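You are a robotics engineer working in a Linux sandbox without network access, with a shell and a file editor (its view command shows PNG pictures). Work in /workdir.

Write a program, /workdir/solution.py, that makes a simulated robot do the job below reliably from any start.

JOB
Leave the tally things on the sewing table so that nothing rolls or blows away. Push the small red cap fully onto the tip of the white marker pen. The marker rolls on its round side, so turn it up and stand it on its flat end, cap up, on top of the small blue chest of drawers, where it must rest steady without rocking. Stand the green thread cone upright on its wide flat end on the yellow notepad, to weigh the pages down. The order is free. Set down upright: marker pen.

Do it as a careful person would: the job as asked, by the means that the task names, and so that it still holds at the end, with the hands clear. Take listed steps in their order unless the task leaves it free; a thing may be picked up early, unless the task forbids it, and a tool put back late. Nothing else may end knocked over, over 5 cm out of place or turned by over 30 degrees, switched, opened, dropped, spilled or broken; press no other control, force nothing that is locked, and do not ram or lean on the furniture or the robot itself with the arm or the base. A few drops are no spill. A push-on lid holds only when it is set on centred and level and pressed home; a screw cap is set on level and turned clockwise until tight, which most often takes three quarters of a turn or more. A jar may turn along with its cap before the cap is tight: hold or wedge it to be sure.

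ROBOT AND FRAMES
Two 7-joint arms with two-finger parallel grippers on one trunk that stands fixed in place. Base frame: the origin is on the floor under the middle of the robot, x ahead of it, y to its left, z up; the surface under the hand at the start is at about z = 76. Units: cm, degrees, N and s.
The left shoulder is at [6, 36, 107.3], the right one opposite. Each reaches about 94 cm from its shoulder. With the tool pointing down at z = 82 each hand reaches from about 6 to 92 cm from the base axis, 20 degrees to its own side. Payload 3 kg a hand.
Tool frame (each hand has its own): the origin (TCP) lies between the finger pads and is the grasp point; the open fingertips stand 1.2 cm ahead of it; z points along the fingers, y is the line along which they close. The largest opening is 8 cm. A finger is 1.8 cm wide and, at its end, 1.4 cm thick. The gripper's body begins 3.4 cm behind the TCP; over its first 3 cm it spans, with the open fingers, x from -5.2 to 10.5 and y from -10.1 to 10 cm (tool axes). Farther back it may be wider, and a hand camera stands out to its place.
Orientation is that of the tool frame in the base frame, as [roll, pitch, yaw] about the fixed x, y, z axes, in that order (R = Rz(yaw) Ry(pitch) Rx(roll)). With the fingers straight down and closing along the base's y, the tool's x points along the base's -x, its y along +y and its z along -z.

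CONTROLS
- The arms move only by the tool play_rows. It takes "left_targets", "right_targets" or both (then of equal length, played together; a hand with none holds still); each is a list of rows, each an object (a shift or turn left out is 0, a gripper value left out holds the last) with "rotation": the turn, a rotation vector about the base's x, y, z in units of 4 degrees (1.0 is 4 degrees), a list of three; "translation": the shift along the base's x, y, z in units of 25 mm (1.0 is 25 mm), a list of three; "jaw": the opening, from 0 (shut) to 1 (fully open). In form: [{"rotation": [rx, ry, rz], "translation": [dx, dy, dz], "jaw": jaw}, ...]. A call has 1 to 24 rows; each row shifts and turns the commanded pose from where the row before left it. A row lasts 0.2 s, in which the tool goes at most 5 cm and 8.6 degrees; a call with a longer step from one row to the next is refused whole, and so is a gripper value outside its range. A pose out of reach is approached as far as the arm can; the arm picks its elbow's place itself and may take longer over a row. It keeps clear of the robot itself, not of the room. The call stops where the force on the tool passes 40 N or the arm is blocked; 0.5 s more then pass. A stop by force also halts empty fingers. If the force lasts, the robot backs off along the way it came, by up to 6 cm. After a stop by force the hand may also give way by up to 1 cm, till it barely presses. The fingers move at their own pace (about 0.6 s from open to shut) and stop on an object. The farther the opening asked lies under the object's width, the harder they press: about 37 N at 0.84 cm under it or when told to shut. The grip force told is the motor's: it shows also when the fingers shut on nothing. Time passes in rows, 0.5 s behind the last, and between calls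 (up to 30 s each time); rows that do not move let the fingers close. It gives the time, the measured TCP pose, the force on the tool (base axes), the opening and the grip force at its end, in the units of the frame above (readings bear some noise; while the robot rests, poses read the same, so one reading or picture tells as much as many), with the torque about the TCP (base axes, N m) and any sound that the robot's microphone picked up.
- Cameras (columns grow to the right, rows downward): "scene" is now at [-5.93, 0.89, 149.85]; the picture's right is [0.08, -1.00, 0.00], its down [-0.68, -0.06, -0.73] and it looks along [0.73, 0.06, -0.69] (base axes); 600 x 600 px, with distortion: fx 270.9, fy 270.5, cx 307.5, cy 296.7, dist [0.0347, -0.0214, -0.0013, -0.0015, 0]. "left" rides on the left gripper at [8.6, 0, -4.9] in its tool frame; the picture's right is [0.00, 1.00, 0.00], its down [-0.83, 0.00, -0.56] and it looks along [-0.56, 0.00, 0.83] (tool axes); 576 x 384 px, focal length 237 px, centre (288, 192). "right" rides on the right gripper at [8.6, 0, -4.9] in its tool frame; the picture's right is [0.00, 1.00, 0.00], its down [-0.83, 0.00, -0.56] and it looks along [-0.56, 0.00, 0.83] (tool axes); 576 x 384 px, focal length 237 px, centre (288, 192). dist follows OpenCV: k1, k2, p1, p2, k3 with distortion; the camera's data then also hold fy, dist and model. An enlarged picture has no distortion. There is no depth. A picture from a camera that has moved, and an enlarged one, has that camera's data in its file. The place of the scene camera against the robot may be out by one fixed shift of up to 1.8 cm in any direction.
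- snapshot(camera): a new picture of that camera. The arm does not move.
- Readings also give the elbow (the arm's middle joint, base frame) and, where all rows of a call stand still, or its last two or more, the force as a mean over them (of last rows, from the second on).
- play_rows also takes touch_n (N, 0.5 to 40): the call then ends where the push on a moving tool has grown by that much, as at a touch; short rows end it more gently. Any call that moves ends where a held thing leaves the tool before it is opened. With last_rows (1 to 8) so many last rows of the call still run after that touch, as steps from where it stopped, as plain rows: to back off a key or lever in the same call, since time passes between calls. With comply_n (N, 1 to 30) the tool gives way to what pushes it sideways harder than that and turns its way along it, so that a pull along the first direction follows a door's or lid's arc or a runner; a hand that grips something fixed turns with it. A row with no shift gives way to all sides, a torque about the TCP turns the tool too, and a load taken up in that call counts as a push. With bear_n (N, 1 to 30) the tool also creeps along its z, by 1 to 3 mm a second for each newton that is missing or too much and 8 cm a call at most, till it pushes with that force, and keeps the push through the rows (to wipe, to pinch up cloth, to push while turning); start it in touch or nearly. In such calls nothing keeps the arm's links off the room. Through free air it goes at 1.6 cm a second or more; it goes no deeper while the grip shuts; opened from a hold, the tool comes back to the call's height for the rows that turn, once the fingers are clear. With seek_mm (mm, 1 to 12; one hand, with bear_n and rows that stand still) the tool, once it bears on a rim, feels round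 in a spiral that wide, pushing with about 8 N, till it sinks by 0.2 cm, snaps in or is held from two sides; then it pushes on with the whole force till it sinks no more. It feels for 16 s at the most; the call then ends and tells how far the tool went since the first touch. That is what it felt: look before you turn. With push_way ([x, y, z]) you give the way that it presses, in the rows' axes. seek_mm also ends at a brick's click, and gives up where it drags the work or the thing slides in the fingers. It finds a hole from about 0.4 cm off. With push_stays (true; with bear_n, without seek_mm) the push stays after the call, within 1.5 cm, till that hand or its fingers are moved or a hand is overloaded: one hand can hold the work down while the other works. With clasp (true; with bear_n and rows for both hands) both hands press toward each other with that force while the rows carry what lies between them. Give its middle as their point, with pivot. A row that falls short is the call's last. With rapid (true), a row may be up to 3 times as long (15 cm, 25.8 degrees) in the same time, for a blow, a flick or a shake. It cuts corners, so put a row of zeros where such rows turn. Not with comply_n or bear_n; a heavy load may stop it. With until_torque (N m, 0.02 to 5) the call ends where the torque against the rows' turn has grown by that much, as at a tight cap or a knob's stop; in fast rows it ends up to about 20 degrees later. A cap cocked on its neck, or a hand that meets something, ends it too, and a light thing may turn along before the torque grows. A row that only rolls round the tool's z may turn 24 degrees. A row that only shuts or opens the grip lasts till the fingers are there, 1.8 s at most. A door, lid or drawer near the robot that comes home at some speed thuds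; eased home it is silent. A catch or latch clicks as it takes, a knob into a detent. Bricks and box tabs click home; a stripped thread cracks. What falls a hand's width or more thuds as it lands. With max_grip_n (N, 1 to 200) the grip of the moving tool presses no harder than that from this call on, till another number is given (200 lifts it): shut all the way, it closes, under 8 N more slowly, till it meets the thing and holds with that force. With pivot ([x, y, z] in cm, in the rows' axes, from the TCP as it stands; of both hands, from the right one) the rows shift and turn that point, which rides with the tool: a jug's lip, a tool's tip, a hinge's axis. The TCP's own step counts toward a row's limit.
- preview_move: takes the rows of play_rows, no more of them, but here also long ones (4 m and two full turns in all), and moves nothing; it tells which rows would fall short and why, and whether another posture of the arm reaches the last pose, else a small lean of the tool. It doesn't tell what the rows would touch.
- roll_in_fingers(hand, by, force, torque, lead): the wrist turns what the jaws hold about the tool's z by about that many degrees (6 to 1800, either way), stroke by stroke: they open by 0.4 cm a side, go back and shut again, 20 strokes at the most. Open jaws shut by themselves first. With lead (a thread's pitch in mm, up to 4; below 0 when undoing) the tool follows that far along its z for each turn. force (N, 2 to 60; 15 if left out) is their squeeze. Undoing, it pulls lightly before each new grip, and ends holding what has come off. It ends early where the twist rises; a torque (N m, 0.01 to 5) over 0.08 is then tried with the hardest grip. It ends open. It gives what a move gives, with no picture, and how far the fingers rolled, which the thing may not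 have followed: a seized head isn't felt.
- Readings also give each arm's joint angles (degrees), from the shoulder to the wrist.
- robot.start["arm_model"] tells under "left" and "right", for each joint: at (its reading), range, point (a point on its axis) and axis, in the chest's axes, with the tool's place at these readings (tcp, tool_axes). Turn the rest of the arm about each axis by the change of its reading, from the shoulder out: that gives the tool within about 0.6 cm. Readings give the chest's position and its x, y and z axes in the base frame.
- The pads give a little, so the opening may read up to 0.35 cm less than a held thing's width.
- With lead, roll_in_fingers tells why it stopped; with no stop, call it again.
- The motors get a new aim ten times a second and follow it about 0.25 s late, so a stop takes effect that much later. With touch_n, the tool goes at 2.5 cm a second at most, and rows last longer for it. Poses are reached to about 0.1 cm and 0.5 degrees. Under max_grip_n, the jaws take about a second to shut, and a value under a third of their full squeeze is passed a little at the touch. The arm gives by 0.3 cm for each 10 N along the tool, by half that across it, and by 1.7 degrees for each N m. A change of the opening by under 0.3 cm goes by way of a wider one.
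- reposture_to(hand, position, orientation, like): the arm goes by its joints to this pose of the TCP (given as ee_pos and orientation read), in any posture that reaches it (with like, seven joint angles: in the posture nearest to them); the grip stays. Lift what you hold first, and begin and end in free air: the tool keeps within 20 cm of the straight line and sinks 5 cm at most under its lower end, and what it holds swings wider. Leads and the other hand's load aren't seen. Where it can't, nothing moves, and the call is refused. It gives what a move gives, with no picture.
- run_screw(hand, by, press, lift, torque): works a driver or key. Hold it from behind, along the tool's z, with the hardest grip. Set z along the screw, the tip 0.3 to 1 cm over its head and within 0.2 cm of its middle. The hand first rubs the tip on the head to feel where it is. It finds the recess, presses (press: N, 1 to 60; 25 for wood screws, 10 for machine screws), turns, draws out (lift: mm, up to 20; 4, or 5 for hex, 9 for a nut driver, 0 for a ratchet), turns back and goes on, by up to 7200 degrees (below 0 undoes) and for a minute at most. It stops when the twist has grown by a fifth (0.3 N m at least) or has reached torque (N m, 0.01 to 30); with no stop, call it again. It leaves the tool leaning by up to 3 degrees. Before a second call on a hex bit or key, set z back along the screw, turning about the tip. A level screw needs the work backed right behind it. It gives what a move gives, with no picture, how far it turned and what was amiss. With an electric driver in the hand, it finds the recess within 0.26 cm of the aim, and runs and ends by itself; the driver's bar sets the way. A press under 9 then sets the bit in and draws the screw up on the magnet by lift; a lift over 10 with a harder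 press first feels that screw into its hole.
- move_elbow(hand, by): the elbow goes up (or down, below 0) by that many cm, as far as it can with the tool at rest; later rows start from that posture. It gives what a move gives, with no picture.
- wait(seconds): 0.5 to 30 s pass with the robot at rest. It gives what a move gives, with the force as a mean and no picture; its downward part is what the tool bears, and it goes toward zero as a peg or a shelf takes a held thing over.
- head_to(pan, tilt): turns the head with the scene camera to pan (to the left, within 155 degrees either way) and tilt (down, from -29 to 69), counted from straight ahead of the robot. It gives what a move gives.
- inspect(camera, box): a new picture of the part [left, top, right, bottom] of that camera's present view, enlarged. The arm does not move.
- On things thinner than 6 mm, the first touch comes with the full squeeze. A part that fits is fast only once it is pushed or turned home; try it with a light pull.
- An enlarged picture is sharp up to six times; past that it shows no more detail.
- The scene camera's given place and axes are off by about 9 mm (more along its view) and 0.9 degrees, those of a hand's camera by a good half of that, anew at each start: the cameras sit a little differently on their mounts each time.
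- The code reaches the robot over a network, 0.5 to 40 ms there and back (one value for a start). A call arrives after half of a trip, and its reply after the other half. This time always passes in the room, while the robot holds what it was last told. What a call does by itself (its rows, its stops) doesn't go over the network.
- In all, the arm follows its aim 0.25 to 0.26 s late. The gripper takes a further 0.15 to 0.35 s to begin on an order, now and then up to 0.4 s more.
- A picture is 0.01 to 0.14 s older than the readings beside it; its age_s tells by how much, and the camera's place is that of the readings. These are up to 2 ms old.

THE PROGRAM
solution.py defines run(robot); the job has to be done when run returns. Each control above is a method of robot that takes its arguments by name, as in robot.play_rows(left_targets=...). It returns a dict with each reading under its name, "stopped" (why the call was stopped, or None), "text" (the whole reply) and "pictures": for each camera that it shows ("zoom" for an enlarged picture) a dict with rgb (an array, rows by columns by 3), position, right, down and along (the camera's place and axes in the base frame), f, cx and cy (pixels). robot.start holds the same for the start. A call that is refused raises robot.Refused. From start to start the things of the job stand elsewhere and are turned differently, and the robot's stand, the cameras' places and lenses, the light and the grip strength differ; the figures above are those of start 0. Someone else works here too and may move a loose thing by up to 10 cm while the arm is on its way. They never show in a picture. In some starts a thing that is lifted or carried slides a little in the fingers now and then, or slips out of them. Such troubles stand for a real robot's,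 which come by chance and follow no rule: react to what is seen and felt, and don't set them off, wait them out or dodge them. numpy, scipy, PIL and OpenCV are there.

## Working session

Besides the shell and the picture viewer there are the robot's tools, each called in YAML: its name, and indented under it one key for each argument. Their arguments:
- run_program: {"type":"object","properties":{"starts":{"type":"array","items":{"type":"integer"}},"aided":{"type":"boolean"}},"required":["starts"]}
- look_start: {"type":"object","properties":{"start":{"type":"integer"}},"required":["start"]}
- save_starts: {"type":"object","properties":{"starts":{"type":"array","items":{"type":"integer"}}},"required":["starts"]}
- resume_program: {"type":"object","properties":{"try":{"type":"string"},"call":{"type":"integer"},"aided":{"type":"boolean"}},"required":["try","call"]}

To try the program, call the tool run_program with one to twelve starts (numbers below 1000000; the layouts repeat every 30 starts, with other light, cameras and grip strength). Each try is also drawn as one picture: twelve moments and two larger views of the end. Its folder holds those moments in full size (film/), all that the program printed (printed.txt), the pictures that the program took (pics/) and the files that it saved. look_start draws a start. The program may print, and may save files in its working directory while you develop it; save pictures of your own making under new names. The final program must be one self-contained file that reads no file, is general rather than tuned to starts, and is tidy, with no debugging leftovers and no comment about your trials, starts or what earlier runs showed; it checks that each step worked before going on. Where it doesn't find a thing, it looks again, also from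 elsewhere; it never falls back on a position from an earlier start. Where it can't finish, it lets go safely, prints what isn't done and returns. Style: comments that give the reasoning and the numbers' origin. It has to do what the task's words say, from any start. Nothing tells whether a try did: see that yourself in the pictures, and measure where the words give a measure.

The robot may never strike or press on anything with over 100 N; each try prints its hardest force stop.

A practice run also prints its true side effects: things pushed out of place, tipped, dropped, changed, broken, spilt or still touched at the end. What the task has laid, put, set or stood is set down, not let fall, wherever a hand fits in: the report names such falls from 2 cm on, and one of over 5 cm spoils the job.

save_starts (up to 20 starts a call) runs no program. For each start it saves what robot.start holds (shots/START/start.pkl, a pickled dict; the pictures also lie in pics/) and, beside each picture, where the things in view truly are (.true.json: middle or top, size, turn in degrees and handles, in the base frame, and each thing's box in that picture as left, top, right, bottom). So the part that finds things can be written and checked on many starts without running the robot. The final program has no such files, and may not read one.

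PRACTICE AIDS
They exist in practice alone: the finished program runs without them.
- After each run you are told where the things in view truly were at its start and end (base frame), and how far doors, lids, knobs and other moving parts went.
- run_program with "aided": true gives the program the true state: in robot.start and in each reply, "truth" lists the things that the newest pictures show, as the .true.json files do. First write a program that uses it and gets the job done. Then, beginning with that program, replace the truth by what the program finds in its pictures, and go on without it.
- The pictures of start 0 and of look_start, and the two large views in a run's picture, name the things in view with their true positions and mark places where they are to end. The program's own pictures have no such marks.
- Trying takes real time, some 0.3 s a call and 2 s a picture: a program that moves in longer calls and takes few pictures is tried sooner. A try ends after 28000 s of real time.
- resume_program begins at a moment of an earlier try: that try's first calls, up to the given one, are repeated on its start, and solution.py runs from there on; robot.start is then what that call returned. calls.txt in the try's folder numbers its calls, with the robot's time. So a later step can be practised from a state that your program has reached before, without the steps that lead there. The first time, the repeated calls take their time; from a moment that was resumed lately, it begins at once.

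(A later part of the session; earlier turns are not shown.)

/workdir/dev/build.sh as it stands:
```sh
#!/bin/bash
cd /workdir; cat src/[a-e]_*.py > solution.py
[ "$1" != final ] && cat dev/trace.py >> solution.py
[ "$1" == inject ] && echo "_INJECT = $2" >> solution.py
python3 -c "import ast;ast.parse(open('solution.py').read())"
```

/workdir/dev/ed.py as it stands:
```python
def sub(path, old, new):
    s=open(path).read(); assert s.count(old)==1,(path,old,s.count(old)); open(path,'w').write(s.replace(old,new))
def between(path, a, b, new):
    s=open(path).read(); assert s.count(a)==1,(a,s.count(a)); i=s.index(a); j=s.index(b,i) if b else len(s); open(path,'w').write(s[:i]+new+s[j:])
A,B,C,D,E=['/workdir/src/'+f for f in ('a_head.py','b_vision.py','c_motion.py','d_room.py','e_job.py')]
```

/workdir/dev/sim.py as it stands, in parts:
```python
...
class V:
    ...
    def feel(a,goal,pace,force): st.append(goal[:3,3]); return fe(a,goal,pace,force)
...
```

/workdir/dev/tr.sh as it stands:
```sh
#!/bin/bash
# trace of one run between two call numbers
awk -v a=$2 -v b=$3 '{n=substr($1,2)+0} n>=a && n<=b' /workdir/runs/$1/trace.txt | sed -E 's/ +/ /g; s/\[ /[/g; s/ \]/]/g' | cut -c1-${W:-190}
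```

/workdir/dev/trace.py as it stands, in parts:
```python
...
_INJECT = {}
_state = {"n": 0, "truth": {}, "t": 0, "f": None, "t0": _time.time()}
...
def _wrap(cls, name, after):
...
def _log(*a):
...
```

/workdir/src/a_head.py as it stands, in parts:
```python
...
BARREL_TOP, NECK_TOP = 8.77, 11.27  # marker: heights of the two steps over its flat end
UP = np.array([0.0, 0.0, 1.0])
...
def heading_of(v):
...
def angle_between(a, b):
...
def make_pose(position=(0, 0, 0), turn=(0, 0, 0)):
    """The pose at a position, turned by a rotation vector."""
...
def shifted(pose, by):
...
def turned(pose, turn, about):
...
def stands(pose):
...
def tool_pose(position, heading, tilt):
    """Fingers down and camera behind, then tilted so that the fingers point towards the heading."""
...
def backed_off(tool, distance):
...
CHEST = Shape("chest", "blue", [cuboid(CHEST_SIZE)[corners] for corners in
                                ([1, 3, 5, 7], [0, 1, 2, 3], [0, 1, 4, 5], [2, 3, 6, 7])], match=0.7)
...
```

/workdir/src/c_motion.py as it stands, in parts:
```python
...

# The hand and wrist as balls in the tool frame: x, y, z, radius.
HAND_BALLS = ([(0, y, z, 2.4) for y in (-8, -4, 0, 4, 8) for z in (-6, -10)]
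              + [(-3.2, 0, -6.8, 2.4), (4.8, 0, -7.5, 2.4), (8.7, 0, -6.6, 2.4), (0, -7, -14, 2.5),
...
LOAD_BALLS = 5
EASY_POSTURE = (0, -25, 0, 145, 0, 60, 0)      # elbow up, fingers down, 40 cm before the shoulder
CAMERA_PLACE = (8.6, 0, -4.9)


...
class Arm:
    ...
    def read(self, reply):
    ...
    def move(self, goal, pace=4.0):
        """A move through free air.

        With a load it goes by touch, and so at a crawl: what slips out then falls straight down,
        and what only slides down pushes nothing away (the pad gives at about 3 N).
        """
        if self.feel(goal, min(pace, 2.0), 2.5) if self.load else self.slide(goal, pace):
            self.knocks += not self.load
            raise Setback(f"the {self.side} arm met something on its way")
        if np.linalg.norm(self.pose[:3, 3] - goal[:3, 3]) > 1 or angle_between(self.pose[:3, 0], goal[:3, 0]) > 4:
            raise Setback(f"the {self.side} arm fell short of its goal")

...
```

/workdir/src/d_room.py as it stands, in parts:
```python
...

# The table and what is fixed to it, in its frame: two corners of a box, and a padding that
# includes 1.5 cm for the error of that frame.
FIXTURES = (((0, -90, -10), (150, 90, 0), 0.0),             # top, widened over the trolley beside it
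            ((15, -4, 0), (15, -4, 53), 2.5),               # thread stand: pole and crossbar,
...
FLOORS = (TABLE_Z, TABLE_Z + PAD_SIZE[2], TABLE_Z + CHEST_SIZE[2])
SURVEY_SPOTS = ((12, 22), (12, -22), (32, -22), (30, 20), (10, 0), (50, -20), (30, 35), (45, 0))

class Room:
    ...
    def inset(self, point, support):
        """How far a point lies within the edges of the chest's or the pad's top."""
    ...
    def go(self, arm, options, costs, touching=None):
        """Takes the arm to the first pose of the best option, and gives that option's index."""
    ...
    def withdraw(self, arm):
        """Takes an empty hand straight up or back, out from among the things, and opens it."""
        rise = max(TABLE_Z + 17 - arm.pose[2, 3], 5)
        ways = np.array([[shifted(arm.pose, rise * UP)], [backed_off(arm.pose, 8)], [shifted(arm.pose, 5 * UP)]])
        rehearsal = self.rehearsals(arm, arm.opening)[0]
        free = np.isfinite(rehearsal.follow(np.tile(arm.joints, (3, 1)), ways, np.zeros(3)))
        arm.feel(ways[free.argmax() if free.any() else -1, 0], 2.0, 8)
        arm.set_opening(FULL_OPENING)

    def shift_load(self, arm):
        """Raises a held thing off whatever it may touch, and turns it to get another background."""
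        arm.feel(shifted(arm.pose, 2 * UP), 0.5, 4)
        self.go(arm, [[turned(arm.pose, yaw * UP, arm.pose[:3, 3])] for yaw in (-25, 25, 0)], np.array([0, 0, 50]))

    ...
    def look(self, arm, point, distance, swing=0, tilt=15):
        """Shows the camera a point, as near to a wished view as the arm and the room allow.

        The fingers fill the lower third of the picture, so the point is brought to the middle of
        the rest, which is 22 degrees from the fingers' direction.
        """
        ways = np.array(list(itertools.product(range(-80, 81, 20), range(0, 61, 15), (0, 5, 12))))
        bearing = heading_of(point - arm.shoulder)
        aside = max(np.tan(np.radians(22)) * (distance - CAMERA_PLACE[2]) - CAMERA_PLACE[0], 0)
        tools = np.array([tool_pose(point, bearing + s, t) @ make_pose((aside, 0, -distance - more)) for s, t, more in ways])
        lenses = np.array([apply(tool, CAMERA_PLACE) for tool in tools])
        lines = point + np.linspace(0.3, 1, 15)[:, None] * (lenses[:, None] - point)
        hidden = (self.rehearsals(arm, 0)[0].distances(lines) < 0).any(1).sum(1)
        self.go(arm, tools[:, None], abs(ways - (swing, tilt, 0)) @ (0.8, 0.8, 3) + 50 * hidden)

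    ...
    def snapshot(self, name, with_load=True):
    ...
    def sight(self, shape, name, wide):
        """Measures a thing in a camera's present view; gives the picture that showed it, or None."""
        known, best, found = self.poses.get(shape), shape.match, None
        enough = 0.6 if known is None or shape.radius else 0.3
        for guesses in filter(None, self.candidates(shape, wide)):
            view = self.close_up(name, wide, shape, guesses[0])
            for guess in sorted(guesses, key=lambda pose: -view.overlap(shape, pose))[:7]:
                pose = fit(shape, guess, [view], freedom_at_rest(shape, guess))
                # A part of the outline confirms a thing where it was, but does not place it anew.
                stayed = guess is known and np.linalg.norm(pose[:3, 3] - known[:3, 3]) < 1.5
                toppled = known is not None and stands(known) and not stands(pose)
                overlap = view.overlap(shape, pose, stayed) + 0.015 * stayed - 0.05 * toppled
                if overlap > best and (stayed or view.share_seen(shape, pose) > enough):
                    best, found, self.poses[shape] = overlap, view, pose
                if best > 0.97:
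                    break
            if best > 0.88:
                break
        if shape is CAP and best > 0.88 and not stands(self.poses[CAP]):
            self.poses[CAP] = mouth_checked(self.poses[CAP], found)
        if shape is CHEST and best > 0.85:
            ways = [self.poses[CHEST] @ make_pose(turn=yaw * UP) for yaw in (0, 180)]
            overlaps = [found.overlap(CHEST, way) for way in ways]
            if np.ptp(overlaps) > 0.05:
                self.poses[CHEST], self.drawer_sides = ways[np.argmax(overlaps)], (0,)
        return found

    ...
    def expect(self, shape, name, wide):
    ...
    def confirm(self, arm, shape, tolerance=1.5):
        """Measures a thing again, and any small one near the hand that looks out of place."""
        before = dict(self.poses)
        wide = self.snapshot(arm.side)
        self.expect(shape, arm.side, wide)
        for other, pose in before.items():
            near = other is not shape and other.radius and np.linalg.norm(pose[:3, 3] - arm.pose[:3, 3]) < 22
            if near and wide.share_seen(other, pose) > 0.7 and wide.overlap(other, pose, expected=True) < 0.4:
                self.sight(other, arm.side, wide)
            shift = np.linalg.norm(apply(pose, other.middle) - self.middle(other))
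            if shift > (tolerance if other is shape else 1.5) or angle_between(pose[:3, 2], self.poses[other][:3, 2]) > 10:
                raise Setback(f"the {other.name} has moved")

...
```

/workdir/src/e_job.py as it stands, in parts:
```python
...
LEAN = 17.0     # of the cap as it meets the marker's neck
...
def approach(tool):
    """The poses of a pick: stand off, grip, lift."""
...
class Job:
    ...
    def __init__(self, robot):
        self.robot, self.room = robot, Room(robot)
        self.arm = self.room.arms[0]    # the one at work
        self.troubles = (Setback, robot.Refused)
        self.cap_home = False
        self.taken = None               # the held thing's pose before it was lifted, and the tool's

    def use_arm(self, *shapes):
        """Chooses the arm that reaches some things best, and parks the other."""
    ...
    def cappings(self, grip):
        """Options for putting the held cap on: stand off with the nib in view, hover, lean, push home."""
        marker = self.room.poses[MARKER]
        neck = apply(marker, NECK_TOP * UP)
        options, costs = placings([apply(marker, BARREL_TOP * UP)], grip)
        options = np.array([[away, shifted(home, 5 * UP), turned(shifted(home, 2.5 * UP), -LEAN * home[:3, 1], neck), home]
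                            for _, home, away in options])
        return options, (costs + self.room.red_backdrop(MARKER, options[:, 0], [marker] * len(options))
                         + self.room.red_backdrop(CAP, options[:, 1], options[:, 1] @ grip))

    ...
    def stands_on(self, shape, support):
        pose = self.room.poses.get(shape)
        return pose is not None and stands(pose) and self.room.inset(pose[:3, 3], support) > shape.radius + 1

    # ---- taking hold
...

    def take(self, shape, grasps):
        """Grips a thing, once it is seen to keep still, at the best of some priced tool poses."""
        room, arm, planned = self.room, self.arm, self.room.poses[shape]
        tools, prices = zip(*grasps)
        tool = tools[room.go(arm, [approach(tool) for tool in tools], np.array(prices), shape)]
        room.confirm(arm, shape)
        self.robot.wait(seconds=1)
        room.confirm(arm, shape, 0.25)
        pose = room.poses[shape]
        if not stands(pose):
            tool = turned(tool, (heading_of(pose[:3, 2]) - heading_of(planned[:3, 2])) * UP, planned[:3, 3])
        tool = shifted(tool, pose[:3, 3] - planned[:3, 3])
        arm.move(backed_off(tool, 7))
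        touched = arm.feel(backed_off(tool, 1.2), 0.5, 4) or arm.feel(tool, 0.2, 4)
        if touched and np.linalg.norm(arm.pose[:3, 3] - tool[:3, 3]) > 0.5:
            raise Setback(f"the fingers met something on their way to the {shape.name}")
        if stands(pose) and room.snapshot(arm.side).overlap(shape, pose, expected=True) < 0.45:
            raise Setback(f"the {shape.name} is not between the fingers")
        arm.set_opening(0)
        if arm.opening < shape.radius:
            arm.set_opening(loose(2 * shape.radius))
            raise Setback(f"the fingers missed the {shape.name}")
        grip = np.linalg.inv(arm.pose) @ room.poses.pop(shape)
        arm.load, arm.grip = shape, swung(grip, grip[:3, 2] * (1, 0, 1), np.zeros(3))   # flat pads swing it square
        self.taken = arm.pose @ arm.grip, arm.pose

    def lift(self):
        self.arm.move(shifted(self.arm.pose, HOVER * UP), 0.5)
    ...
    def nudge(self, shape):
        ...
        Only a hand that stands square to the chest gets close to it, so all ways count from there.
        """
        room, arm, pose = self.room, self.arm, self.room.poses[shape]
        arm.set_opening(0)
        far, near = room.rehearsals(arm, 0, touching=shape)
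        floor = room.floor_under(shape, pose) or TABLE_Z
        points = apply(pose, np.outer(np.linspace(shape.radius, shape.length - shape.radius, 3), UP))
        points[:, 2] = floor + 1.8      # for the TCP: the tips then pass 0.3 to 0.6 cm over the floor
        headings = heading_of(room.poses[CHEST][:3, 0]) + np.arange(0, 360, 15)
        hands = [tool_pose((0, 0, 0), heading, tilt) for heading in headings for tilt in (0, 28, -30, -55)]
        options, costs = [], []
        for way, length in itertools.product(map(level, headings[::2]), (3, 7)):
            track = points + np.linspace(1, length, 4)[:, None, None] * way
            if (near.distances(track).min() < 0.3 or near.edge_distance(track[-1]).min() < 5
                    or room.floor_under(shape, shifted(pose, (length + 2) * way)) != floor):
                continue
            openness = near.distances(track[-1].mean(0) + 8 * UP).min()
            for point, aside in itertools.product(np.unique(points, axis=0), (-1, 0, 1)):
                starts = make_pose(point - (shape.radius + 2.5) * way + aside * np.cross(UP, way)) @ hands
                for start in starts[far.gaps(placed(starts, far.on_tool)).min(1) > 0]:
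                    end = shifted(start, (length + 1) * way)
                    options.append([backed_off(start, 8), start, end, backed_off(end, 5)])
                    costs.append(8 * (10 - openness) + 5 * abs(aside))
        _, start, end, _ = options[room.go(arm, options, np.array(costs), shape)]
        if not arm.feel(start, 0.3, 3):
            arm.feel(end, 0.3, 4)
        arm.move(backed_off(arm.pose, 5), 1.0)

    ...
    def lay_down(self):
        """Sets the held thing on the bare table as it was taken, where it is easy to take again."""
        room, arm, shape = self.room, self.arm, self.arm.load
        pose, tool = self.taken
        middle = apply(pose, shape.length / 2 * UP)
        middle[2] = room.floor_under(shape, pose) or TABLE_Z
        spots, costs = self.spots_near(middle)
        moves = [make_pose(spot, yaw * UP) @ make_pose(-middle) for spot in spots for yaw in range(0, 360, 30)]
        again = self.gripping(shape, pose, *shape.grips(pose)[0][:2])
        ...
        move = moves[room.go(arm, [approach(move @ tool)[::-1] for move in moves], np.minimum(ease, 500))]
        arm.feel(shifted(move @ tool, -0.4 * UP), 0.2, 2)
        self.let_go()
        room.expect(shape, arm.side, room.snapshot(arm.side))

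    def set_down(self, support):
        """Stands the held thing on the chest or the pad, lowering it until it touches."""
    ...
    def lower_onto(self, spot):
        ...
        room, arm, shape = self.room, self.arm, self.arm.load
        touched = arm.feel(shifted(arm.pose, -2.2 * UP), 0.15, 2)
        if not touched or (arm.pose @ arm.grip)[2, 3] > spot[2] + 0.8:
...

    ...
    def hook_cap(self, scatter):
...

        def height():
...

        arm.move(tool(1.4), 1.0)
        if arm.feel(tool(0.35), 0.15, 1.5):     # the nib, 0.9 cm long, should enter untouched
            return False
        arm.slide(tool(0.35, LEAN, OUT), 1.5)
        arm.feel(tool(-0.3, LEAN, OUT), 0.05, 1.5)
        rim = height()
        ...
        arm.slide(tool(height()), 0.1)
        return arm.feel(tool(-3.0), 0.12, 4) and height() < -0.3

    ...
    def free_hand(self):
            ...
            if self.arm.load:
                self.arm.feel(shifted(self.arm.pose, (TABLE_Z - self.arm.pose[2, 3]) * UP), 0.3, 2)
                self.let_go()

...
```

```bash
cd /workdir && echo 329; dev/tr.sh 034_start329 118 256 | cut -c1-190
```

```text
329
[118 152s] PRINT take cap left grip 20 open 2.07
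[120 152s] load cap [1.27 0.16 3.22] z[-0.35 0. -0.94] h-90 tilt 0.1 open 2.07 iou 0.98 
[123 154s] load cap [1.24 0.15 3.25] z[-0.35 -0. -0.94] h-89 tilt 0.1 open 2.07 iou 0.98 
[125 161s] PRINT lost at [16. 22. 12.] tilt 1
[125 161s] STOP stopped in row 3 (left hand): the held thing left the tool; the commanded pose is now the measured one
[125 161s] PRINT Trying again: the cap slipped out of the fingers
[126 164s] feel 8 False [66.92 16.24 93.47] goal [67. 16.25 93.48] F [-0.4 -0.1 -0.4] [46. 22. -28. 120. 2. 22. 26.]
[129 165s] sight cap left [63.08 16.28 76.] z[0. 0. 1.] h-180 iou 0.88 seen 0.76 
[129 165s] PRINT landed [('cap', [12.0, 22.0, 2.0], 'up')] chest [29. 24.]
[130 170s] go right [32.02 -40. 109.98] z[0.18 -0. -0.98] h180 [9. -67. -15. 166. -15. 71. 5.] 2.4s
[131 172s] go left [76.56 19.25 109.91] z[0.25 -0.06 -0.97] h166 [30. 24. -20. 88. 10. 55. -6.] 1.7s
[133 172s] sight marker left [79.56 18.82 88.2] z[-0. -0. 1.] h-57 iou 0.95 seen 0.97 
[134 173s] go right [32.02 -40. 109.98] z[0.18 -0. -0.98] h180 [9. -67. -15. 166. -15. 71. 5.] 0.6s
[134 173s] mount [0.52 -0.36 0.91 -0.65 0.39 0.29]
[135 176s] go left [60. 17.36 90.72] z[0.24 -0.08 -0.97] h161 [38. 14. -18. 133. 11. 19. -8.] 1.4s
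[138 176s] sight cap left [60.6 16.15 76.9] z[1. 0.02 0.] h-89 iou 0.97 seen 0.87 
[140 183s] go left [61.78 16.2 85.63] z[0.09 0.01 -1.] h-179 [41. 26. -20. 122. 13. 30. 13.] 3.9s
[142 183s] sight cap left [60.57 16.09 76.9] z[1. 0.03 0.] h-89 iou 0.97 seen 0.87 
[145 185s] sight cap left [60.61 16.09 76.9] z[1. 0.03 0.] h-88 iou 0.97 seen 0.86 
[147 189s] feel 4 False [62.32 16.01 78.84] goal [62.29 16.13 78.75] F [0.5 0.2 0.4] [37. 35. -16. 119. 18. 24. 10.]
[148 191s] feel 4 False [62.33 16.15 77.42] goal [62.39 16.14 77.55] F [-0.7 -0.2 -0.2] [36. 37. -15. 118. 18. 23. 10.]
[149 193s] PRINT take cap left grip 95 open 1.59
[151 199s] go left [59.88 24.22 80.56] z[0.07 0.04 -1.] h-148 [42. 30. -26. 128. 23. 24. 29.] 7.1s
[152 203s] feel 2 True [59.85 24.04 77.37] goal [59.93 24.17 77.02] F [-0.1 -0.1 0.4] [40. 34. -23. 126. 25. 21. 29.]
[156 207s] sight cap left [58.4 23.15 76.85] z[0.86 0.51 0.] h-59 iou 0.97 seen 0.87 
[156 207s] PRINT moved clear
[156 207s] PRINT Trying again: the cap was in an awkward place and had to be moved first
[157 211s] feel 8 False [59.29 23.56 92.85] goal [59.29 23.77 93.] F [0.5 -0.3 -0.3] [51. 13. -37. 130. 6. 37. 42.]
[159 213s] go right [31.98 -39.99 110.] z[0.18 -0. -0.98] h180 [9. -67. -15. 166. -15. 71. 5.] 0.6s
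[160 215s] go left [76.66 19.48 109.9] z[0.25 -0.06 -0.97] h167 [36. 25. -28. 87. 15. 56. -8.] 1.6s
[162 215s] sight marker left [79.5 18.84 88.2] z[-0. -0. 1.] h-51 iou 0.96 seen 0.97 
[163 216s] go right [31.98 -39.99 110.] z[0.18 -0. -0.98] h180 [9. -67. -15. 166. -15. 71. 5.] 0.8s
[163 216s] mount [0.52 -0.36 0.91 -0.65 0.39 0.29]
[164 218s] go left [57.06 25.1 89.35] z[0.26 -0.06 -0.96] h168 [39. 10. -25. 143. 17. 13. -12.] 1.6s
[166 218s] sight cap left [58.32 23.3 76.85] z[0.86 0.51 0.] h-60 iou 0.90 seen 0.89 
[169 227s] go left [61.86 25.34 85.67] z[-0.15 -0.09 -0.98] h31 [30. 27. -21. 117. 22. 48. -156.] 4.9s
[171 227s] sight cap left [58.51 23.19 76.85] z[0.86 0.52 0.] h-59 iou 0.98 seen 0.86 
[174 229s] sight cap left [58.51 23.18 76.85] z[0.86 0.52 0.] h-59 iou 0.99 seen 0.87 
[176 233s] feel 4 False [61.21 24.86 78.77] goal [61.17 24.79 78.73] F [-0.1 -0.2 -0.7] [28. 34. -17. 116. 25. 41. -157.]
[177 236s] feel 4 False [60.94 24.71 77.61] goal [61. 24.68 77.55] F [0.3 0.8 -0.2] [27. 35. -17. 116. 26. 40. -158.]
[178 237s] PRINT take cap left grip 80 open 1.6
[180 237s] load cap [-2.75 0.07 1.11] z[0.99 0. -0.17] h58 tilt 90.0 open 1.6 iou 0.92 
[183 240s] load cap [-2.6 0.12 1.07] z[0.98 0. -0.18] h52 tilt 89.2 open 1.6 iou 0.93 
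[184 244s] PRINT lost at [12. 28. 10.] tilt 68
[184 244s] STOP stopped in row 7 (left hand): the held thing left the tool; the commanded pose is now the measured one
[184 244s] PRINT Trying again: the cap slipped out of the fingers
[185 248s] feel 8 False [63.71 22.45 93.03] goal [63.59 22.31 93.] F [0.5 0. -0.1] [47. 18. -33. 124. 4. 32. -136.]
[188 249s] sight cap left [60.61 21.7 76.9] z[0.77 0.63 0.] h129 iou 0.99 seen 0.85 
[188 249s] PRINT landed [('cap', [11.0, 29.0, 1.0], 39)] chest [29. 24.]
[189 251s] go right [31.98 -39.99 110.] z[0.18 -0. -0.98] h180 [9. -67. -15. 166. -15. 71. 5.] 0.5s
[190 256s] go left [76.43 19.5 109.9] z[0.24 -0.06 -0.97] h167 [53. 32. -51. 86. 30. 60. -16.] 1.7s
[192 256s] sight marker left [79.5 18.77 88.2] z[-0. -0. 1.] h-51 iou 0.95 seen 0.97 
[193 257s] go right [31.98 -39.99 110.] z[0.18 -0. -0.98] h180 [9. -67. -15. 166. -15. 71. 5.] 0.8s
[193 257s] mount [0.52 -0.36 0.91 -0.65 0.39 0.29]
[194 259s] go left [59.16 23.92 89.28] z[0.25 -0.05 -0.97] h167 [64. 19. -48. 136. 39. 19. -28.] 1.3s
[196 259s] sight cap left [60.77 21.58 76.9] z[0.78 0.63 0.] h129 iou 0.90 seen 0.94 
[198 265s] go left [62.12 22.72 85.49] z[0.06 0.06 -1.] h-141 [69. 39. -55. 121. 44. 40. 25.] 3.8s
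[200 265s] sight cap left [60.48 21.65 76.9] z[0.78 0.63 0.] h129 iou 0.97 seen 0.87 
[203 267s] sight cap left [60.48 21.66 76.9] z[0.77 0.63 0.] h129 iou 0.97 seen 0.87 
[205 271s] feel 4 False [62.23 22.89 78.77] goal [62.23 23.1 78.75] F [-0.3 -0.2 0.4] [62. 46. -46. 119. 52. 35. 21.]
[206 273s] feel 4 False [62.34 23.23 77.56] goal [62.31 23.16 77.55] F [-0.1 -0.3 -0.2] [61. 47. -45. 118. 53. 34. 20.]
[207 274s] PRINT take cap left grip 95 open 1.62
[209 279s] go left [60.64 24.54 80.53] z[0.06 0.05 -1.] h-141 [64. 42. -49. 123. 51. 35. 19.] 3.2s
[210 283s] feel 2 True [60.6 24.58 77.53] goal [60.54 24.54 77.17] F [0.3 0.3 0.1] [61. 45. -45. 122. 54. 32. 17.]
[214 286s] sight cap left [58.78 23.11 76.86] z[0.78 0.62 0.] h129 iou 0.97 seen 0.87 
[214 286s] PRINT moved clear
[214 286s] PRINT Trying again: the cap was in an awkward place and had to be moved first
[215 290s] feel 8 False [59.96 24.15 93.05] goal [59.97 24.11 93.] F [-0.8 0. 0.4] [80. 29. -69. 126. 34. 44. 30.]
[217 292s] go right [31.98 -39.99 110.] z[0.18 -0. -0.98] h180 [8. -67. -15. 166. -15. 71. 5.] 0.6s
[218 294s] go left [76.51 19.36 109.81] z[0.25 -0.06 -0.97] h167 [54. 32. -52. 87. 30. 59. -16.] 1.1s
[220 294s] sight marker left [79.54 18.77 88.2] z[-0. -0. 1.] h-50 iou 0.95 seen 0.97 
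[221 296s] go right [31.98 -39.99 110.] z[0.18 -0. -0.98] h180 [8. -67. -15. 166. -15. 71. 5.] 0.6s
[221 296s] mount [0.52 -0.36 0.91 -0.65 0.39 0.29]
[222 298s] go left [57.39 25.47 89.36] z[0.26 -0.06 -0.96] h168 [66. 16. -50. 141. 39. 16. -29.] 1.0s
[224 298s] sight cap left [58.78 23.25 76.86] z[0.79 0.62 0.] h-52 iou 0.89 seen 0.87 
[227 305s] go left [62.19 25.88 85.3] z[-0.14 -0.11 -0.98] h38 [45. 32. -38. 115. 35. 52. -157.] 3.0s
[229 305s] sight cap left [58.99 23.26 76.86] z[0.78 0.63 0.] h-51 iou 0.98 seen 0.87 
[232 307s] sight cap left [58.94 23.15 76.86] z[0.78 0.63 0.] h-51 iou 0.99 seen 0.87 
[234 311s] feel 4 False [61.38 25.06 78.94] goal [61.36 25.09 78.73] F [-0.7 0.5 0.3] [43. 39. -33. 115. 41. 46. -160.]
[235 313s] feel 4 False [61.16 25.01 77.49] goal [61.2 24.96 77.55] F [0.3 -1. 0.3] [42. 40. -32. 115. 42. 44. -161.]
[236 315s] PRINT take cap left grip 80 open 1.59
[238 315s] load cap [-2.74 0.1 1.02] z[0.99 0. -0.17] h56 tilt 90.0 open 1.59 iou 0.92 
[241 317s] load cap [-2.59 0.1 1.] z[0.98 0. -0.18] h55 tilt 89.1 open 1.59 iou 0.92 
[242 329s] go left [72.1 14.6 101.07] z[0.85 0.49 -0.19] h28 [94. 87. -82. 118. 22. 6. -110.] 11.5s
[244 329s] load cap [-2.58 0.08 1.12] z[0.98 0. -0.17] h57 tilt 0.9 open 1.59 iou 0.91 
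[246 329s] sight marker left [79.66 18.8 88.2] z[-0. -0. 1.] h-63 iou 0.96 seen 0.97 
[249 334s] load cap [-2.62 0.09 1.07] z[0.99 0. -0.16] h57 tilt 1.5 open 1.59 iou 0.94 
[251 336s] PRINT hook False [1.24]
[256 342s] load cap [-2.64 0.08 1.11] z[0.99 0. -0.17] h54 tilt 0.9 open 1.59 iou 0.91 
```

```bash
cd /workdir && cp -r src src_v2 && cat > /tmp/e1.py <<'EOF'
exec(open('/workdir/dev/ed.py').read())

# --- what only fell into place is set down again by hand
sub(E, '''        self.taken = None               # the held thing's pose before it was lifted, and the tool's
''', '''        self.taken = None               # the held thing's pose before it was lifted, and the tool's
        self.stood = set()              # what was set down by hand, as against fallen into place
''')
sub(E, '''        pose = self.room.poses.get(shape)
        return pose is not None and stands(pose) and self.room.inset(pose[:3, 3], support) > shape.radius + 1
''', '''        """Whether a thing was stood on a support and is still upright, 1 cm or more from its edges."""
        if shape not in self.stood or shape not in self.room.poses:
            return False
        pose = self.room.poses[shape]
        return stands(pose) and self.room.inset(pose[:3, 3], support) > shape.radius + 1
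''')
sub(E, '''        room.expect(shape, arm.side, room.snapshot(arm.side))

    def stand_on(''', '''        self.stood.add(shape)
        room.expect(shape, arm.side, room.snapshot(arm.side))

    def stand_on(''')

# --- the aim is corrected twice on the way in
between(E, '    def take(self, shape, grasps):', '        touched = arm.feel(backed_off(tool, 1.2)', '''    def reaimed(self, tool, shape, tolerance):
        """A grip's tool pose, moved along with a new measurement of the thing."""
        before = self.room.poses[shape]
        self.room.confirm(self.arm, shape, tolerance)
        pose = self.room.poses[shape]
        if not stands(pose):
            tool = turned(tool, (heading_of(pose[:3, 2]) - heading_of(before[:3, 2])) * UP, before[:3, 3])
        return shifted(tool, pose[:3, 3] - before[:3, 3])

    def take(self, shape, grasps):
        """Grips a thing at the best of some priced tool poses.

        The aim is corrected twice on the way in.  Two such looks at a thing at rest agree to about
        0.1 cm, so at 0.3 cm it is rolling or sliding, and the hand does not go on.
        """
        room, arm = self.room, self.arm
        tools, prices = zip(*grasps)
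        tool = tools[room.go(arm, [approach(tool) for tool in tools], np.array(prices), shape)]
        tool = self.reaimed(tool, shape, 1.5)
        arm.move(backed_off(tool, 7))
        tool = self.reaimed(tool, shape, 0.3)
        pose = room.poses[shape]
''')
sub(E, '''        self.taken = arm.pose @ arm.grip, arm.pose
''', '''        self.taken = arm.pose @ arm.grip, arm.pose
        self.stood.discard(shape)
''')
sub(E, "heading_of(room.poses[CHEST][:3, 0]) + np.arange(0, 360, 15)", "heading_of(room.poses.get(CHEST, room.table)[:3, 0]) + np.arange(0, 360, 15)")

# --- named forces
sub(C, '''CAMERA_PLACE = (8.6, 0, -4.9)
''', '''CAMERA_PLACE = (8.6, 0, -4.9)                   # given with the robot

# Pushes that end a move.  The force readings scatter by 0.5 N, so 1.5 N is the least that tells a
# touch; longer moves need more against false alarms, and the pad gives way at about 3 N.
GRAZE, TOUCH, BUMP, FIRM = 1.5, 2.0, 2.5, 4.0
''')
sub(C, "EASY_POSTURE = (0, -25, 0, 145, 0, 60, 0)      #", "EASY_POSTURE = (0, -25, 0, 145, 0, 60, 0)       #")
sub(C, '''# The hand and wrist as balls in the tool frame: x, y, z, radius.
''', '''# The hand and wrist as balls in the tool frame: x, y, z, radius.  They fill the stated bounds of
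# the gripper's body, with its camera, wrist and forearm as they show in the pictures.
''')
sub(C, '''        With a load it goes by touch, and so at a crawl: what slips out then falls straight down,
        and what only slides down pushes nothing away (the pad gives at about 3 N).
''', '''        Rows may be 5 cm and 8.6 degrees long.  With a load it goes by touch, and so at a crawl:
        a thing that has slid down in the fingers then pushes nothing away, and none is flung.
''')
sub(C, "self.feel(goal, min(pace, 2.0), 2.5)", "self.feel(goal, min(pace, 2.0), BUMP)")
sub(D, "arm.feel(ways[free.argmax() if free.any() else -1, 0], 2.0, 8)", "arm.feel(ways[free.argmax() if free.any() else -1, 0], 2.0, 2 * FIRM)")
sub(D, "arm.feel(shifted(arm.pose, 2 * UP), 0.5, 4)", "arm.feel(shifted(arm.pose, 2 * UP), 0.5, FIRM)")
sub(E, "arm.feel(backed_off(tool, 1.2), 0.5, 4) or arm.feel(tool, 0.2, 4)", "arm.feel(backed_off(tool, 1.2), 0.5, FIRM) or arm.feel(tool, 0.2, FIRM)")
sub(E, "arm.feel(start, 0.3, 3)", "arm.feel(start, 0.3, BUMP)")
sub(E, "arm.feel(end, 0.3, 4)", "arm.feel(end, 0.3, FIRM)")
sub(E, "-0.4 * UP), 0.2, 2)", "-0.4 * UP), 0.2, TOUCH)")
sub(E, "-2.2 * UP), 0.15, 2)", "-2.2 * UP), 0.15, TOUCH)")
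sub(E, "* UP), 0.3, 2)", "* UP), 0.3, TOUCH)")
sub(E, "arm.feel(tool(0.35), 0.15, 1.5):     #", "arm.feel(tool(0.35), 0.15, GRAZE):   #")
s = open(E).read(); assert s.count("0.05, 1.5)") == 3
open(E, 'w').write(s.replace("0.05, 1.5)", "0.05, GRAZE)"))
sub(E, "0.12, 4) and height()", "0.12, FIRM) and height()")

# --- long lines and origins
sub(D, '''        tools = np.array([tool_pose(point, bearing + s, t) @ make_pose((aside, 0, -distance - more)) for s, t, more in ways])
''', '''        tools = np.array([tool_pose(point, bearing + yaw, pitch) @ make_pose((aside, 0, -distance - more))
                          for yaw, pitch, more in ways])
''')
sub(D, '''            if shift > (tolerance if other is shape else 1.5) or angle_between(pose[:3, 2], self.poses[other][:3, 2]) > 10:
''', '''            turn = angle_between(pose[:3, 2], self.poses[other][:3, 2])
            if shift > (tolerance if other is shape else 1.5) or turn > 10:
''')
sub(E, '''        options = np.array([[away, shifted(home, 5 * UP), turned(shifted(home, 2.5 * UP), -LEAN * home[:3, 1], neck), home]
                            for _, home, away in options])
''', '''        options = np.array([[away, shifted(home, 5 * UP),
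                             turned(shifted(home, (NECK_TOP - BARREL_TOP) * UP), -LEAN * home[:3, 1], neck), home]
                            for _, home, away in options])
''')
sub(D, '''# The table and what is fixed to it, in its frame: two corners of a box, and a padding that
# includes 1.5 cm for the error of that frame.
''', '''# The table and what is fixed to it, in its frame and as measured in the pictures: two corners of a
# box, and a padding that includes 1.5 cm for the error of that frame.
''')
sub(D, '''SURVEY_SPOTS = (''', '''# From 28 cm a hand's camera takes in some 40 cm of table, so views of these spots cover the work area.
SURVEY_SPOTS = (''')
sub(D, '''        """Measures a thing in a camera's present view; gives the picture that showed it, or None."""
''', '''        """Measures a thing in a camera's present view; gives the picture that showed it, or None.

        A right pose in a clear view overlaps by 0.9 to 0.99, so from about there on no other is tried.
        """
''')
EOF
python3 /tmp/e1.py && cat >> dev/trace.py <<'EOF'
def _redo(s, r, dt, spot):
    for sh in list(s.stood):
        if _INJECT.get("redo") and sh not in _state.setdefault("redone", set()):
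            _state["redone"].add(sh); s.stood.discard(sh); _log("PRINT injected redo", sh.name)
_wrap(Job, "leave_standing", _redo)
EOF
awk 'length > 120 {print FILENAME": "FNR": "length}' src/*.py; grep -n "wait" src/*.py; dev/build.sh && sed -n 1,60p dev/sim.py
```

```text
"""Kinematic harness: no pictures, perception = truth."""
import sys,json,pickle,time,os
exec(''.join(open(f'src/{f}').read() for f in sorted(os.listdir('src')) if f.endswith('.py')))
np.set_printoptions(precision=1,suppress=True,linewidth=200)
def truth(s):
    th={}
    for c in ['scene','left','right']:
        for t in json.load(open(f'shots/{s}/pics/000_{c}.true.json'))['things']: th[t['name']]=t
    return th
def true_poses(n):
    th=truth(n); P={}
    for sh,nm in {CHEST:'small parts chest',PAD:'tally pad',CONE:'green thread cone',CAP:'marker cap'}.items():
        t=th[nm]; P[sh]=make_pose((*t['centre'][:2],76),(t['yaw']+90*(sh is CAP))*UP)
    t=th['marker pen']; P[MARKER]=lying(MARKER,t['centre'],t['yaw']+90)
    return P
def lying(sh,c,h,floor=76):
    p=sh.resting(floor,h,True); return shifted(p,(np.array([c[0],c[1],0])-apply(p,sh.length/2*UP))*(1,1,0))
class Rob:
    class Refused(Exception): pass
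    def __init__(s,n): s.start=pickle.load(open(f'shots/{n}/start.pkl','rb'))
    def wait(s,**k): pass
    def head_to(s,**k): pass
class V:
    def overlap(s,*a,**k): return 1
    def share_seen(s,*a): return 1
S={'log':[],'carry':{}, 'room':None}
def slide(s,goal,pace,touch_n=None):
    sh,tu=(d[0] for d in differences(s.pose[None],goal[None])); n=int(max(np.linalg.norm(sh)/(0.2 if pace<0.4 else 1.5),np.linalg.norm(tu)/0.06))+1; st=s.pose
    s.stopped=None
    for k in range(1,n+1):
        aim=st.copy(); aim[:3,3]+=sh*k/n; aim[:3,:3]=Rotation.from_rotvec(tu*k/n).as_matrix()@st[:3,:3]
        j,ok=s.solve(s.joints[None],aim[None],3); s.joints=j[0]; s.pose=s.links(j)[0,7]
        if s.load:
            p=s.pose@s.grip; m=apply(p,s.load.length/2*UP); S['carry'].setdefault(s.load.name,[]).append(apply(np.linalg.inv(S['room'].table),m))
            fl=S['room'].floor_under(s.load,p) or 0
            if touch_n==2 and m[2]-(s.load.length/2 if stands(p) else s.load.radius*.8)<fl: s.stopped='touch'; return True
    return False
Arm.slide=slide
def set_opening(s,o):
    s.opening=o if o or not S['target'] else (5.1 if S['target'] is CONE else 1.8)
Arm.set_opening=set_opening
Room.snapshot=lambda s,*a:V()
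def sight(s,shape,*a):
    s.drawer_sides=(0,)
    if shape in S['P']: s.poses[shape]=S['P'].pop(shape)
    return V() if shape in s.poses else None
Room.sight=sight
Room.measure_load=Room.measure_lean=lambda s,*a:None
def calibrate(s,arm,shape):
    if s.cameras[arm.side].landmark is None:
        for closer,swing,tilt in ((-3,-40,15),(0,0,45),(-3,40,15),(4,0,0)): s.examine(arm,shape,closer,swing=swing,tilt=tilt)
    s.cameras[arm.side].landmark=shape
Room.calibrate=calibrate
_take=Job.take
def take(s,shape,*a):
    S['target']=shape; _take(s,shape,*a); S['log'].append(f"{shape.name[:4]}@{180-angle_between(s.arm.grip[:3,2],UP):.0f}")
Job.take=take
_nudge=Job.nudge
def nudge(s,shape):
    fe=Arm.feel; st=[]
```

```bash
cd /workdir && (OMP_NUM_THREADS=1 timeout 560 python3 dev/sim.py $(seq 0 14) > /tmp/s1.txt 2>&1 & OMP_NUM_THREADS=1 timeout 560 python3 dev/sim.py $(seq 15 29) > /tmp/s2.txt 2>&1; wait); cat /tmp/s1.txt /tmp/s2.txt | cut -c1-140; dev/build.sh inject '{"redo":1}'
```

```text
0 [True, True] ['cone@10', 'mark@78', 'cap@20'] cone len 27 top 10 edge 3 | mark len 47 top 26 edge 7 | cap len 44 top 31 edge 7 18s
1 [True, True] ['cone@10', 'mark@78', 'cap@20'] cone len 32 top 10 edge 3 | mark len 38 top 21 edge 9 | cap len 42 top 31 edge 6 16s
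2 [True, True] ['cone@28', 'mark@78', 'cap@20'] cone len 38 top 11 edge 5 | mark len 38 top 21 edge 9 | cap len 43 top 31 edge 6 15s
3 [True, True] ['cone@10', 'mark@78', 'cap@20'] cone len 26 top 10 edge 8 | mark len 39 top 21 edge 9 | cap len 42 top 31 edge 7 16s
4 [True, True] ['cone@10', 'mark@78', 'cap@20'] cone len 28 top 10 edge 4 | mark len 38 top 22 edge 9 | cap len 46 top 31 edge 6 14s
5 [True, True] ['cone@10', 'mark@88', 'cap@32'] cone len 33 top 10 edge 9 | mark len 35 top 21 edge 9 | cap len 38 top 30 edge 7 15s
6 [True, True] ['cone@10', 'mark@78', 'cap@20'] cone len 29 top 10 edge 6 | mark len 38 top 22 edge 9 | cap len 42 top 31 edge 6 19s
7 [True, True] ['cone@10', 'mark@78', 'cap@20'] cone len 31 top 10 edge 3 | mark len 36 top 21 edge 9 | cap len 46 top 31 edge 6 17s
8 [True, True] ['cone@10', 'mark@78', 'cap@20'] cone len 25 top 10 edge 6 | mark len 38 top 21 edge 9 | cap len 42 top 31 edge 6 15s
9 [True, True] ['cone@10', 'mark@78', 'cap@20'] cone len 26 top 10 edge 7 | mark len 40 top 22 edge 9 | cap len 42 top 31 edge 6 17s
10 [True, True] ['cone@28', 'mark@78', 'cap@20'] cone len 36 top 10 edge 4 | mark len 41 top 22 edge 9 | cap len 43 top 31 edge 6 16s
11 [True, True] ['cone@10', 'mark@78', 'cap@20'] cone len 38 top 10 edge 4 | mark len 41 top 25 edge 9 | cap len 40 top 31 edge 7 17s
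12 [True, True] ['cone@10', 'mark@78', 'cap@20'] cone len 24 top 10 edge 7 | mark len 37 top 21 edge 10 | cap len 47 top 31 edge 8 18s
13 [True, True] ['cone@10', 'mark@78', 'cap@20'] cone len 31 top 10 edge 4 | mark len 40 top 21 edge 9 | cap len 42 top 31 edge 6 21s
14 [True, True] ['cone@10', 'mark@88', 'cap@32'] cone len 32 top 10 edge 5 | mark len 38 top 24 edge 9 | cap len 40 top 30 edge 6 15s
15 [True, True] ['cone@10', 'mark@78', 'cap@20'] cone len 25 top 10 edge 5 | mark len 33 top 22 edge 10 | cap len 44 top 31 edge 6 16s
16 [True, True] ['cone@10', 'mark@78', 'cap@20'] cone len 27 top 10 edge 7 | mark len 36 top 22 edge 9 | cap len 46 top 31 edge 6 16s
17 [True, True] ['cone@28', 'mark@78', 'cap@20'] cone len 28 top 10 edge 8 | mark len 42 top 21 edge 9 | cap len 42 top 31 edge 7 15s
18 [True, True] ['cone@10', 'mark@78', 'cap@20'] cone len 26 top 10 edge 7 | mark len 36 top 22 edge 9 | cap len 44 top 31 edge 6 19s
19 [True, True] ['cone@10', 'mark@78', 'cap@20'] cone len 30 top 10 edge 5 | mark len 37 top 21 edge 10 | cap len 39 top 31 edge 7 17s
20 [True, True] ['cone@28', 'mark@78', 'cap@20'] cone len 42 top 10 edge 5 | mark len 40 top 21 edge 9 | cap len 43 top 31 edge 6 14s
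21 [True, True] ['cone@10', 'mark@78', 'cap@20'] cone len 29 top 10 edge 6 | mark len 38 top 21 edge 9 | cap len 41 top 31 edge 7 16s
22 [True, True] ['cone@45', 'mark@78', 'cap@20'] cone len 40 top 10 edge 5 | mark len 36 top 21 edge 8 | cap len 39 top 31 edge 6 17s
23 [True, True] ['cone@10', 'mark@78', 'cap@20'] cone len 27 top 10 edge 7 | mark len 39 top 21 edge 9 | cap len 41 top 31 edge 6 17s
24 [True, True] ['cone@10', 'mark@78', 'cap@20'] cone len 27 top 10 edge 5 | mark len 36 top 21 edge 9 | cap len 43 top 31 edge 6 17s
25 [True, True] ['cone@10', 'mark@78', 'cap@20'] cone len 26 top 10 edge 6 | mark len 36 top 22 edge 9 | cap len 44 top 31 edge 6 19s
26 [True, True] ['cone@10', 'mark@78', 'cap@20'] cone len 30 top 10 edge 5 | mark len 38 top 21 edge 10 | cap len 42 top 31 edge 6 14s
27 [True, True] ['cone@10', 'mark@78', 'cap@20'] cone len 24 top 10 edge 11 | mark len 36 top 21 edge 10 | cap len 43 top 31 edge 7 22s
28 [True, True] ['cone@10', 'mark@78', 'cap@20'] cone len 24 top 10 edge 3 | mark len 40 top 21 edge 9 | cap len 42 top 31 edge 6 19s
29 [True, True] ['cone@10', 'mark@78', 'cap@20'] cone len 38 top 10 edge 6 | mark len 37 top 21 edge 10 | cap len 45 top 31 edge 7 12s
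```

run_program:
  starts: [5,19,14,22]
  aided: true

```text
start 5: the program ran to its end; ended at 338 s after 295 calls; force stops 0; side effects: none; picture: runs/035_start5/film.png
truly, at the start (base frame, cm): marker pen middle [61.8, 25.9, 76.9], turned 124.0 degrees; small parts chest middle [70.5, 8.1, 82.1], turned -1.0 degrees; green thread cone middle [60.0, -22.6, 82.0], turned -90.0 degrees; tally pad middle [85.7, -32.7, 76.4], turned 71.0 degrees; marker cap middle [58.0, 14.8, 78.3], turned -180.0 degrees; red thread cone middle [73.5, -9.0, 89.0], turned -180.0 degrees; handwheel middle [88.3, 14.5, 96.2], turned to 0.0 degrees (shut 0.0, open 360.0); bobbin winder latch middle [93.3, 11.9, 102.0], turned to -35.0 degrees (shut -35.0, open 10.0); stitch length dial middle [96.5, 20.7, 92.8], turned to -15.0 degrees (shut -105.0, open 105.0); reverse lever middle [96.2, 21.1, 86.8], turned to -0.0 degrees (shut 0.0, open 25.0)
truly, at the end (base frame, cm): marker pen middle [70.5, 8.2, 94.3], turned -90.0 degrees; small parts chest middle [70.5, 8.1, 82.1], turned -1.0 degrees; green thread cone middle [87.2, -33.2, 82.8], turned -127.0 degrees; tally pad middle [85.9, -32.8, 76.4], turned 71.0 degrees
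truly, parts that move: handwheel turns from 0 (shut) to 360 (open) degrees: 0 at the start, 0 to 0 on the way, 0 at the end; bobbin winder latch turns from -35 (shut) to 10 (open) degrees: -35 at the start, -35 to -35 on the way, -35 at the end; stitch length dial turns from -105 (shut) to 105 (open) degrees: -15 at the start, -15 to -15 on the way, -15 at the end; reverse lever turns from 0 (shut) to 25 (open) degrees: -0 at the start, -0 to -0 on the way, -0 at the end; lower parts drawer slides from 0 (shut) to 110 (open) mm: 0 at the start, 0 to 0 on the way, 0 at the end; bobbin winder spindle turns from 0 (shut) to 360 (open) degrees: 0 at the start, 0 to 0 on the way, 0 at the end; upper parts drawer slides from 0 (shut) to 110 (open) mm: 0 at the start, 0 to 0 on the way, 0 at the end; speed dial turns from -90 (shut) to 90 (open) degrees: 0 at the start, 0 to 0 on the way, 0 at the end

start 19: the program ran to its end; ended at 366 s after 319 calls; force stops 0; side effects: none; picture: runs/035_start19/film.png
truly, at the start (base frame, cm): marker pen middle [61.8, 25.9, 76.9], turned 124.0 degrees; small parts chest middle [71.9, 7.6, 82.1], turned -105.0 degrees; green thread cone middle [56.6, -20.9, 82.0], turned -180.0 degrees; tally pad middle [78.5, -31.8, 76.4], turned -160.0 degrees; marker cap middle [58.0, 14.8, 78.3], turned -180.0 degrees; red thread cone middle [73.5, -9.0, 89.0], turned -180.0 degrees; upper parts drawer middle [71.7, 6.9, 83.7], slid to 0.0 (shut 0.0, open 11.0); lower parts drawer middle [71.7, 6.9, 77.9], slid to 0.0 (shut 0.0, open 11.0); handwheel middle [88.3, 14.5, 96.2], turned to 0.0 degrees (shut 0.0, open 360.0)
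truly, at the end (base frame, cm): marker pen middle [70.2, 8.0, 94.3], turned -137.0 degrees; small parts chest middle [71.9, 7.6, 82.1], turned -105.0 degrees; green thread cone middle [78.4, -30.7, 82.8], turned -165.0 degrees; tally pad middle [78.5, -31.8, 76.4], turned -160.0 degrees
truly, parts that move: upper parts drawer slides from 0 (shut) to 110 (open) mm: 0 at the start, 0 to 0 on the way, 0 at the end; lower parts drawer slides from 0 (shut) to 110 (open) mm: 0 at the start, 0 to 0 on the way, 0 at the end; handwheel turns from 0 (shut) to 360 (open) degrees: 0 at the start, 0 to 0 on the way, 0 at the end; stitch length dial turns from -105 (shut) to 105 (open) degrees: -15 at the start, -15 to -15 on the way, -15 at the end; reverse lever turns from 0 (shut) to 25 (open) degrees: -0 at the start, -0 to -0 on the way, -0 at the end; bobbin winder latch turns from -35 (shut) to 10 (open) degrees: -35 at the start, -35 to -35 on the way, -35 at the end; bobbin winder spindle turns from 0 (shut) to 360 (open) degrees: 0 at the start, 0 to 0 on the way, 0 at the end; speed dial turns from -90 (shut) to 90 (open) degrees: 0 at the start, 0 to 0 on the way, 0 at the end

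start 14: the program ran to its end; ended at 348 s after 300 calls; force stops 0; side effects: none; picture: runs/035_start14/film.png
truly, at the start (base frame, cm): marker pen middle [18.3, 69.1, 76.9], turned 169.0 degrees; small parts chest middle [38.7, 61.9, 82.1], turned -128.0 degrees; green thread cone middle [58.3, 23.3, 82.0], turned -122.0 degrees; tally pad middle [76.5, 42.9, 76.4], turned -21.0 degrees; marker cap middle [23.5, 58.6, 78.3], turned -135.0 degrees; handwheel middle [45.1, 79.7, 96.2], turned to 0.0 degrees (shut 0.0, open 360.0); upper parts drawer middle [38.2, 61.3, 83.7], slid to 0.0 (shut 0.0, open 11.0); stitch length dial middle [46.6, 89.9, 92.8], turned to -15.0 degrees (shut -105.0, open 105.0); power switch middle [23.8, 87.2, 68.2], turned to 40.0 degrees (shut -40.0, open 40.0)
truly, at the end (base frame, cm): marker pen middle [37.9, 62.0, 94.3], turned -106.0 degrees; small parts chest middle [38.7, 61.9, 82.1], turned -128.0 degrees; green thread cone middle [76.6, 41.8, 82.8], turned -103.0 degrees; tally pad middle [76.5, 42.9, 76.4], turned -21.0 degrees; marker cap middle [37.9, 61.8, 99.3], turned 175.0 degrees; red thread cone middle [51.3, 52.7, 89.0], turned -135.0 degrees; upper parts drawer middle [38.2, 61.3, 83.7], slid to 0.0 (shut 0.0, open 11.0); lower parts drawer middle [38.2, 61.3, 77.9], slid to 0.0 (shut 0.0, open 11.0); handwheel middle [45.1, 79.7, 96.2], turned to 0.0 degrees (shut 0.0, open 360.0)
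truly, parts that move: handwheel turns from 0 (shut) to 360 (open) degrees: 0 at the start, 0 to 0 on the way, 0 at the end; upper parts drawer slides from 0 (shut) to 110 (open) mm: 0 at the start, 0 to 0 on the way, 0 at the end; stitch length dial turns from -105 (shut) to 105 (open) degrees: -15 at the start, -15 to -15 on the way, -15 at the end; power switch turns from -40 (shut) to 40 (open) degrees: 40 at the start, 40 to 40 on the way, 40 at the end; lower parts drawer slides from 0 (shut) to 110 (open) mm: 0 at the start, 0 to 0 on the way, 0 at the end; reverse lever turns from 0 (shut) to 25 (open) degrees: -0 at the start, -0 to -0 on the way, -0 at the end; bobbin winder latch turns from -35 (shut) to 10 (open) degrees: -35 at the start, -35 to -35 on the way, -35 at the end; speed dial turns from -90 (shut) to 90 (open) degrees: 0 at the start, 0 to 0 on the way, 0 at the end

start 22: the program ran to its end; ended at 558 s after 447 calls; force stops 0; side effects: none; picture: runs/035_start22/film.png
truly, at the start (base frame, cm): marker pen middle [61.9, 30.9, 76.9], turned 124.0 degrees; small parts chest middle [71.1, 12.9, 82.1], turned 165.0 degrees; green thread cone middle [57.4, -26.6, 82.0], turned 175.0 degrees; tally pad middle [96.3, -30.5, 76.4], turned 89.0 degrees; marker cap middle [58.0, 19.8, 78.3], turned 180.0 degrees; upper parts drawer middle [70.4, 13.1, 83.7], slid to 0.0 (shut 0.0, open 11.0); red thread cone middle [73.5, -4.0, 89.0], turned 180.0 degrees; handwheel middle [88.3, 19.5, 96.2], turned to 0.0 degrees (shut 0.0, open 360.0); lower parts drawer middle [70.4, 13.1, 77.9], slid to 0.0 (shut 0.0, open 11.0); bobbin winder latch middle [93.3, 16.9, 102.0], turned to -35.0 degrees (shut -35.0, open 10.0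); stitch length dial middle [96.5, 25.6, 92.8], turned to -15.0 degrees (shut -105.0, open 105.0); reverse lever middle [96.3, 26.0, 86.8], turned to -0.0 degrees (shut 0.0, open 25.0)
truly, at the end (base frame, cm): marker pen middle [70.8, 13.0, 94.3], turned -130.0 degrees; small parts chest middle [71.1, 12.9, 82.1], turned 165.0 degrees; green thread cone middle [94.1, -30.5, 82.8], turned -147.0 degrees; tally pad middle [96.3, -30.5, 76.4], turned 89.0 degrees
truly, parts that move: upper parts drawer slides from 0 (shut) to 110 (open) mm: 0 at the start, 0 to 0 on the way, 0 at the end; handwheel turns from 0 (shut) to 360 (open) degrees: 0 at the start, 0 to 0 on the way, 0 at the end; lower parts drawer slides from 0 (shut) to 110 (open) mm: 0 at the start, 0 to 0 on the way, 0 at the end; bobbin winder latch turns from -35 (shut) to 10 (open) degrees: -35 at the start, -35 to -35 on the way, -35 at the end; stitch length dial turns from -105 (shut) to 105 (open) degrees: -15 at the start, -15 to -15 on the way, -15 at the end; reverse lever turns from 0 (shut) to 25 (open) degrees: -0 at the start, -0 to -0 on the way, -0 at the end; speed dial turns from -90 (shut) to 90 (open) degrees: 0 at the start, 0 to 0 on the way, 0 at the end; bobbin winder spindle turns from 0 (shut) to 360 (open) degrees: 0 at the start, 0 to 0 on the way, 0 at the end
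```

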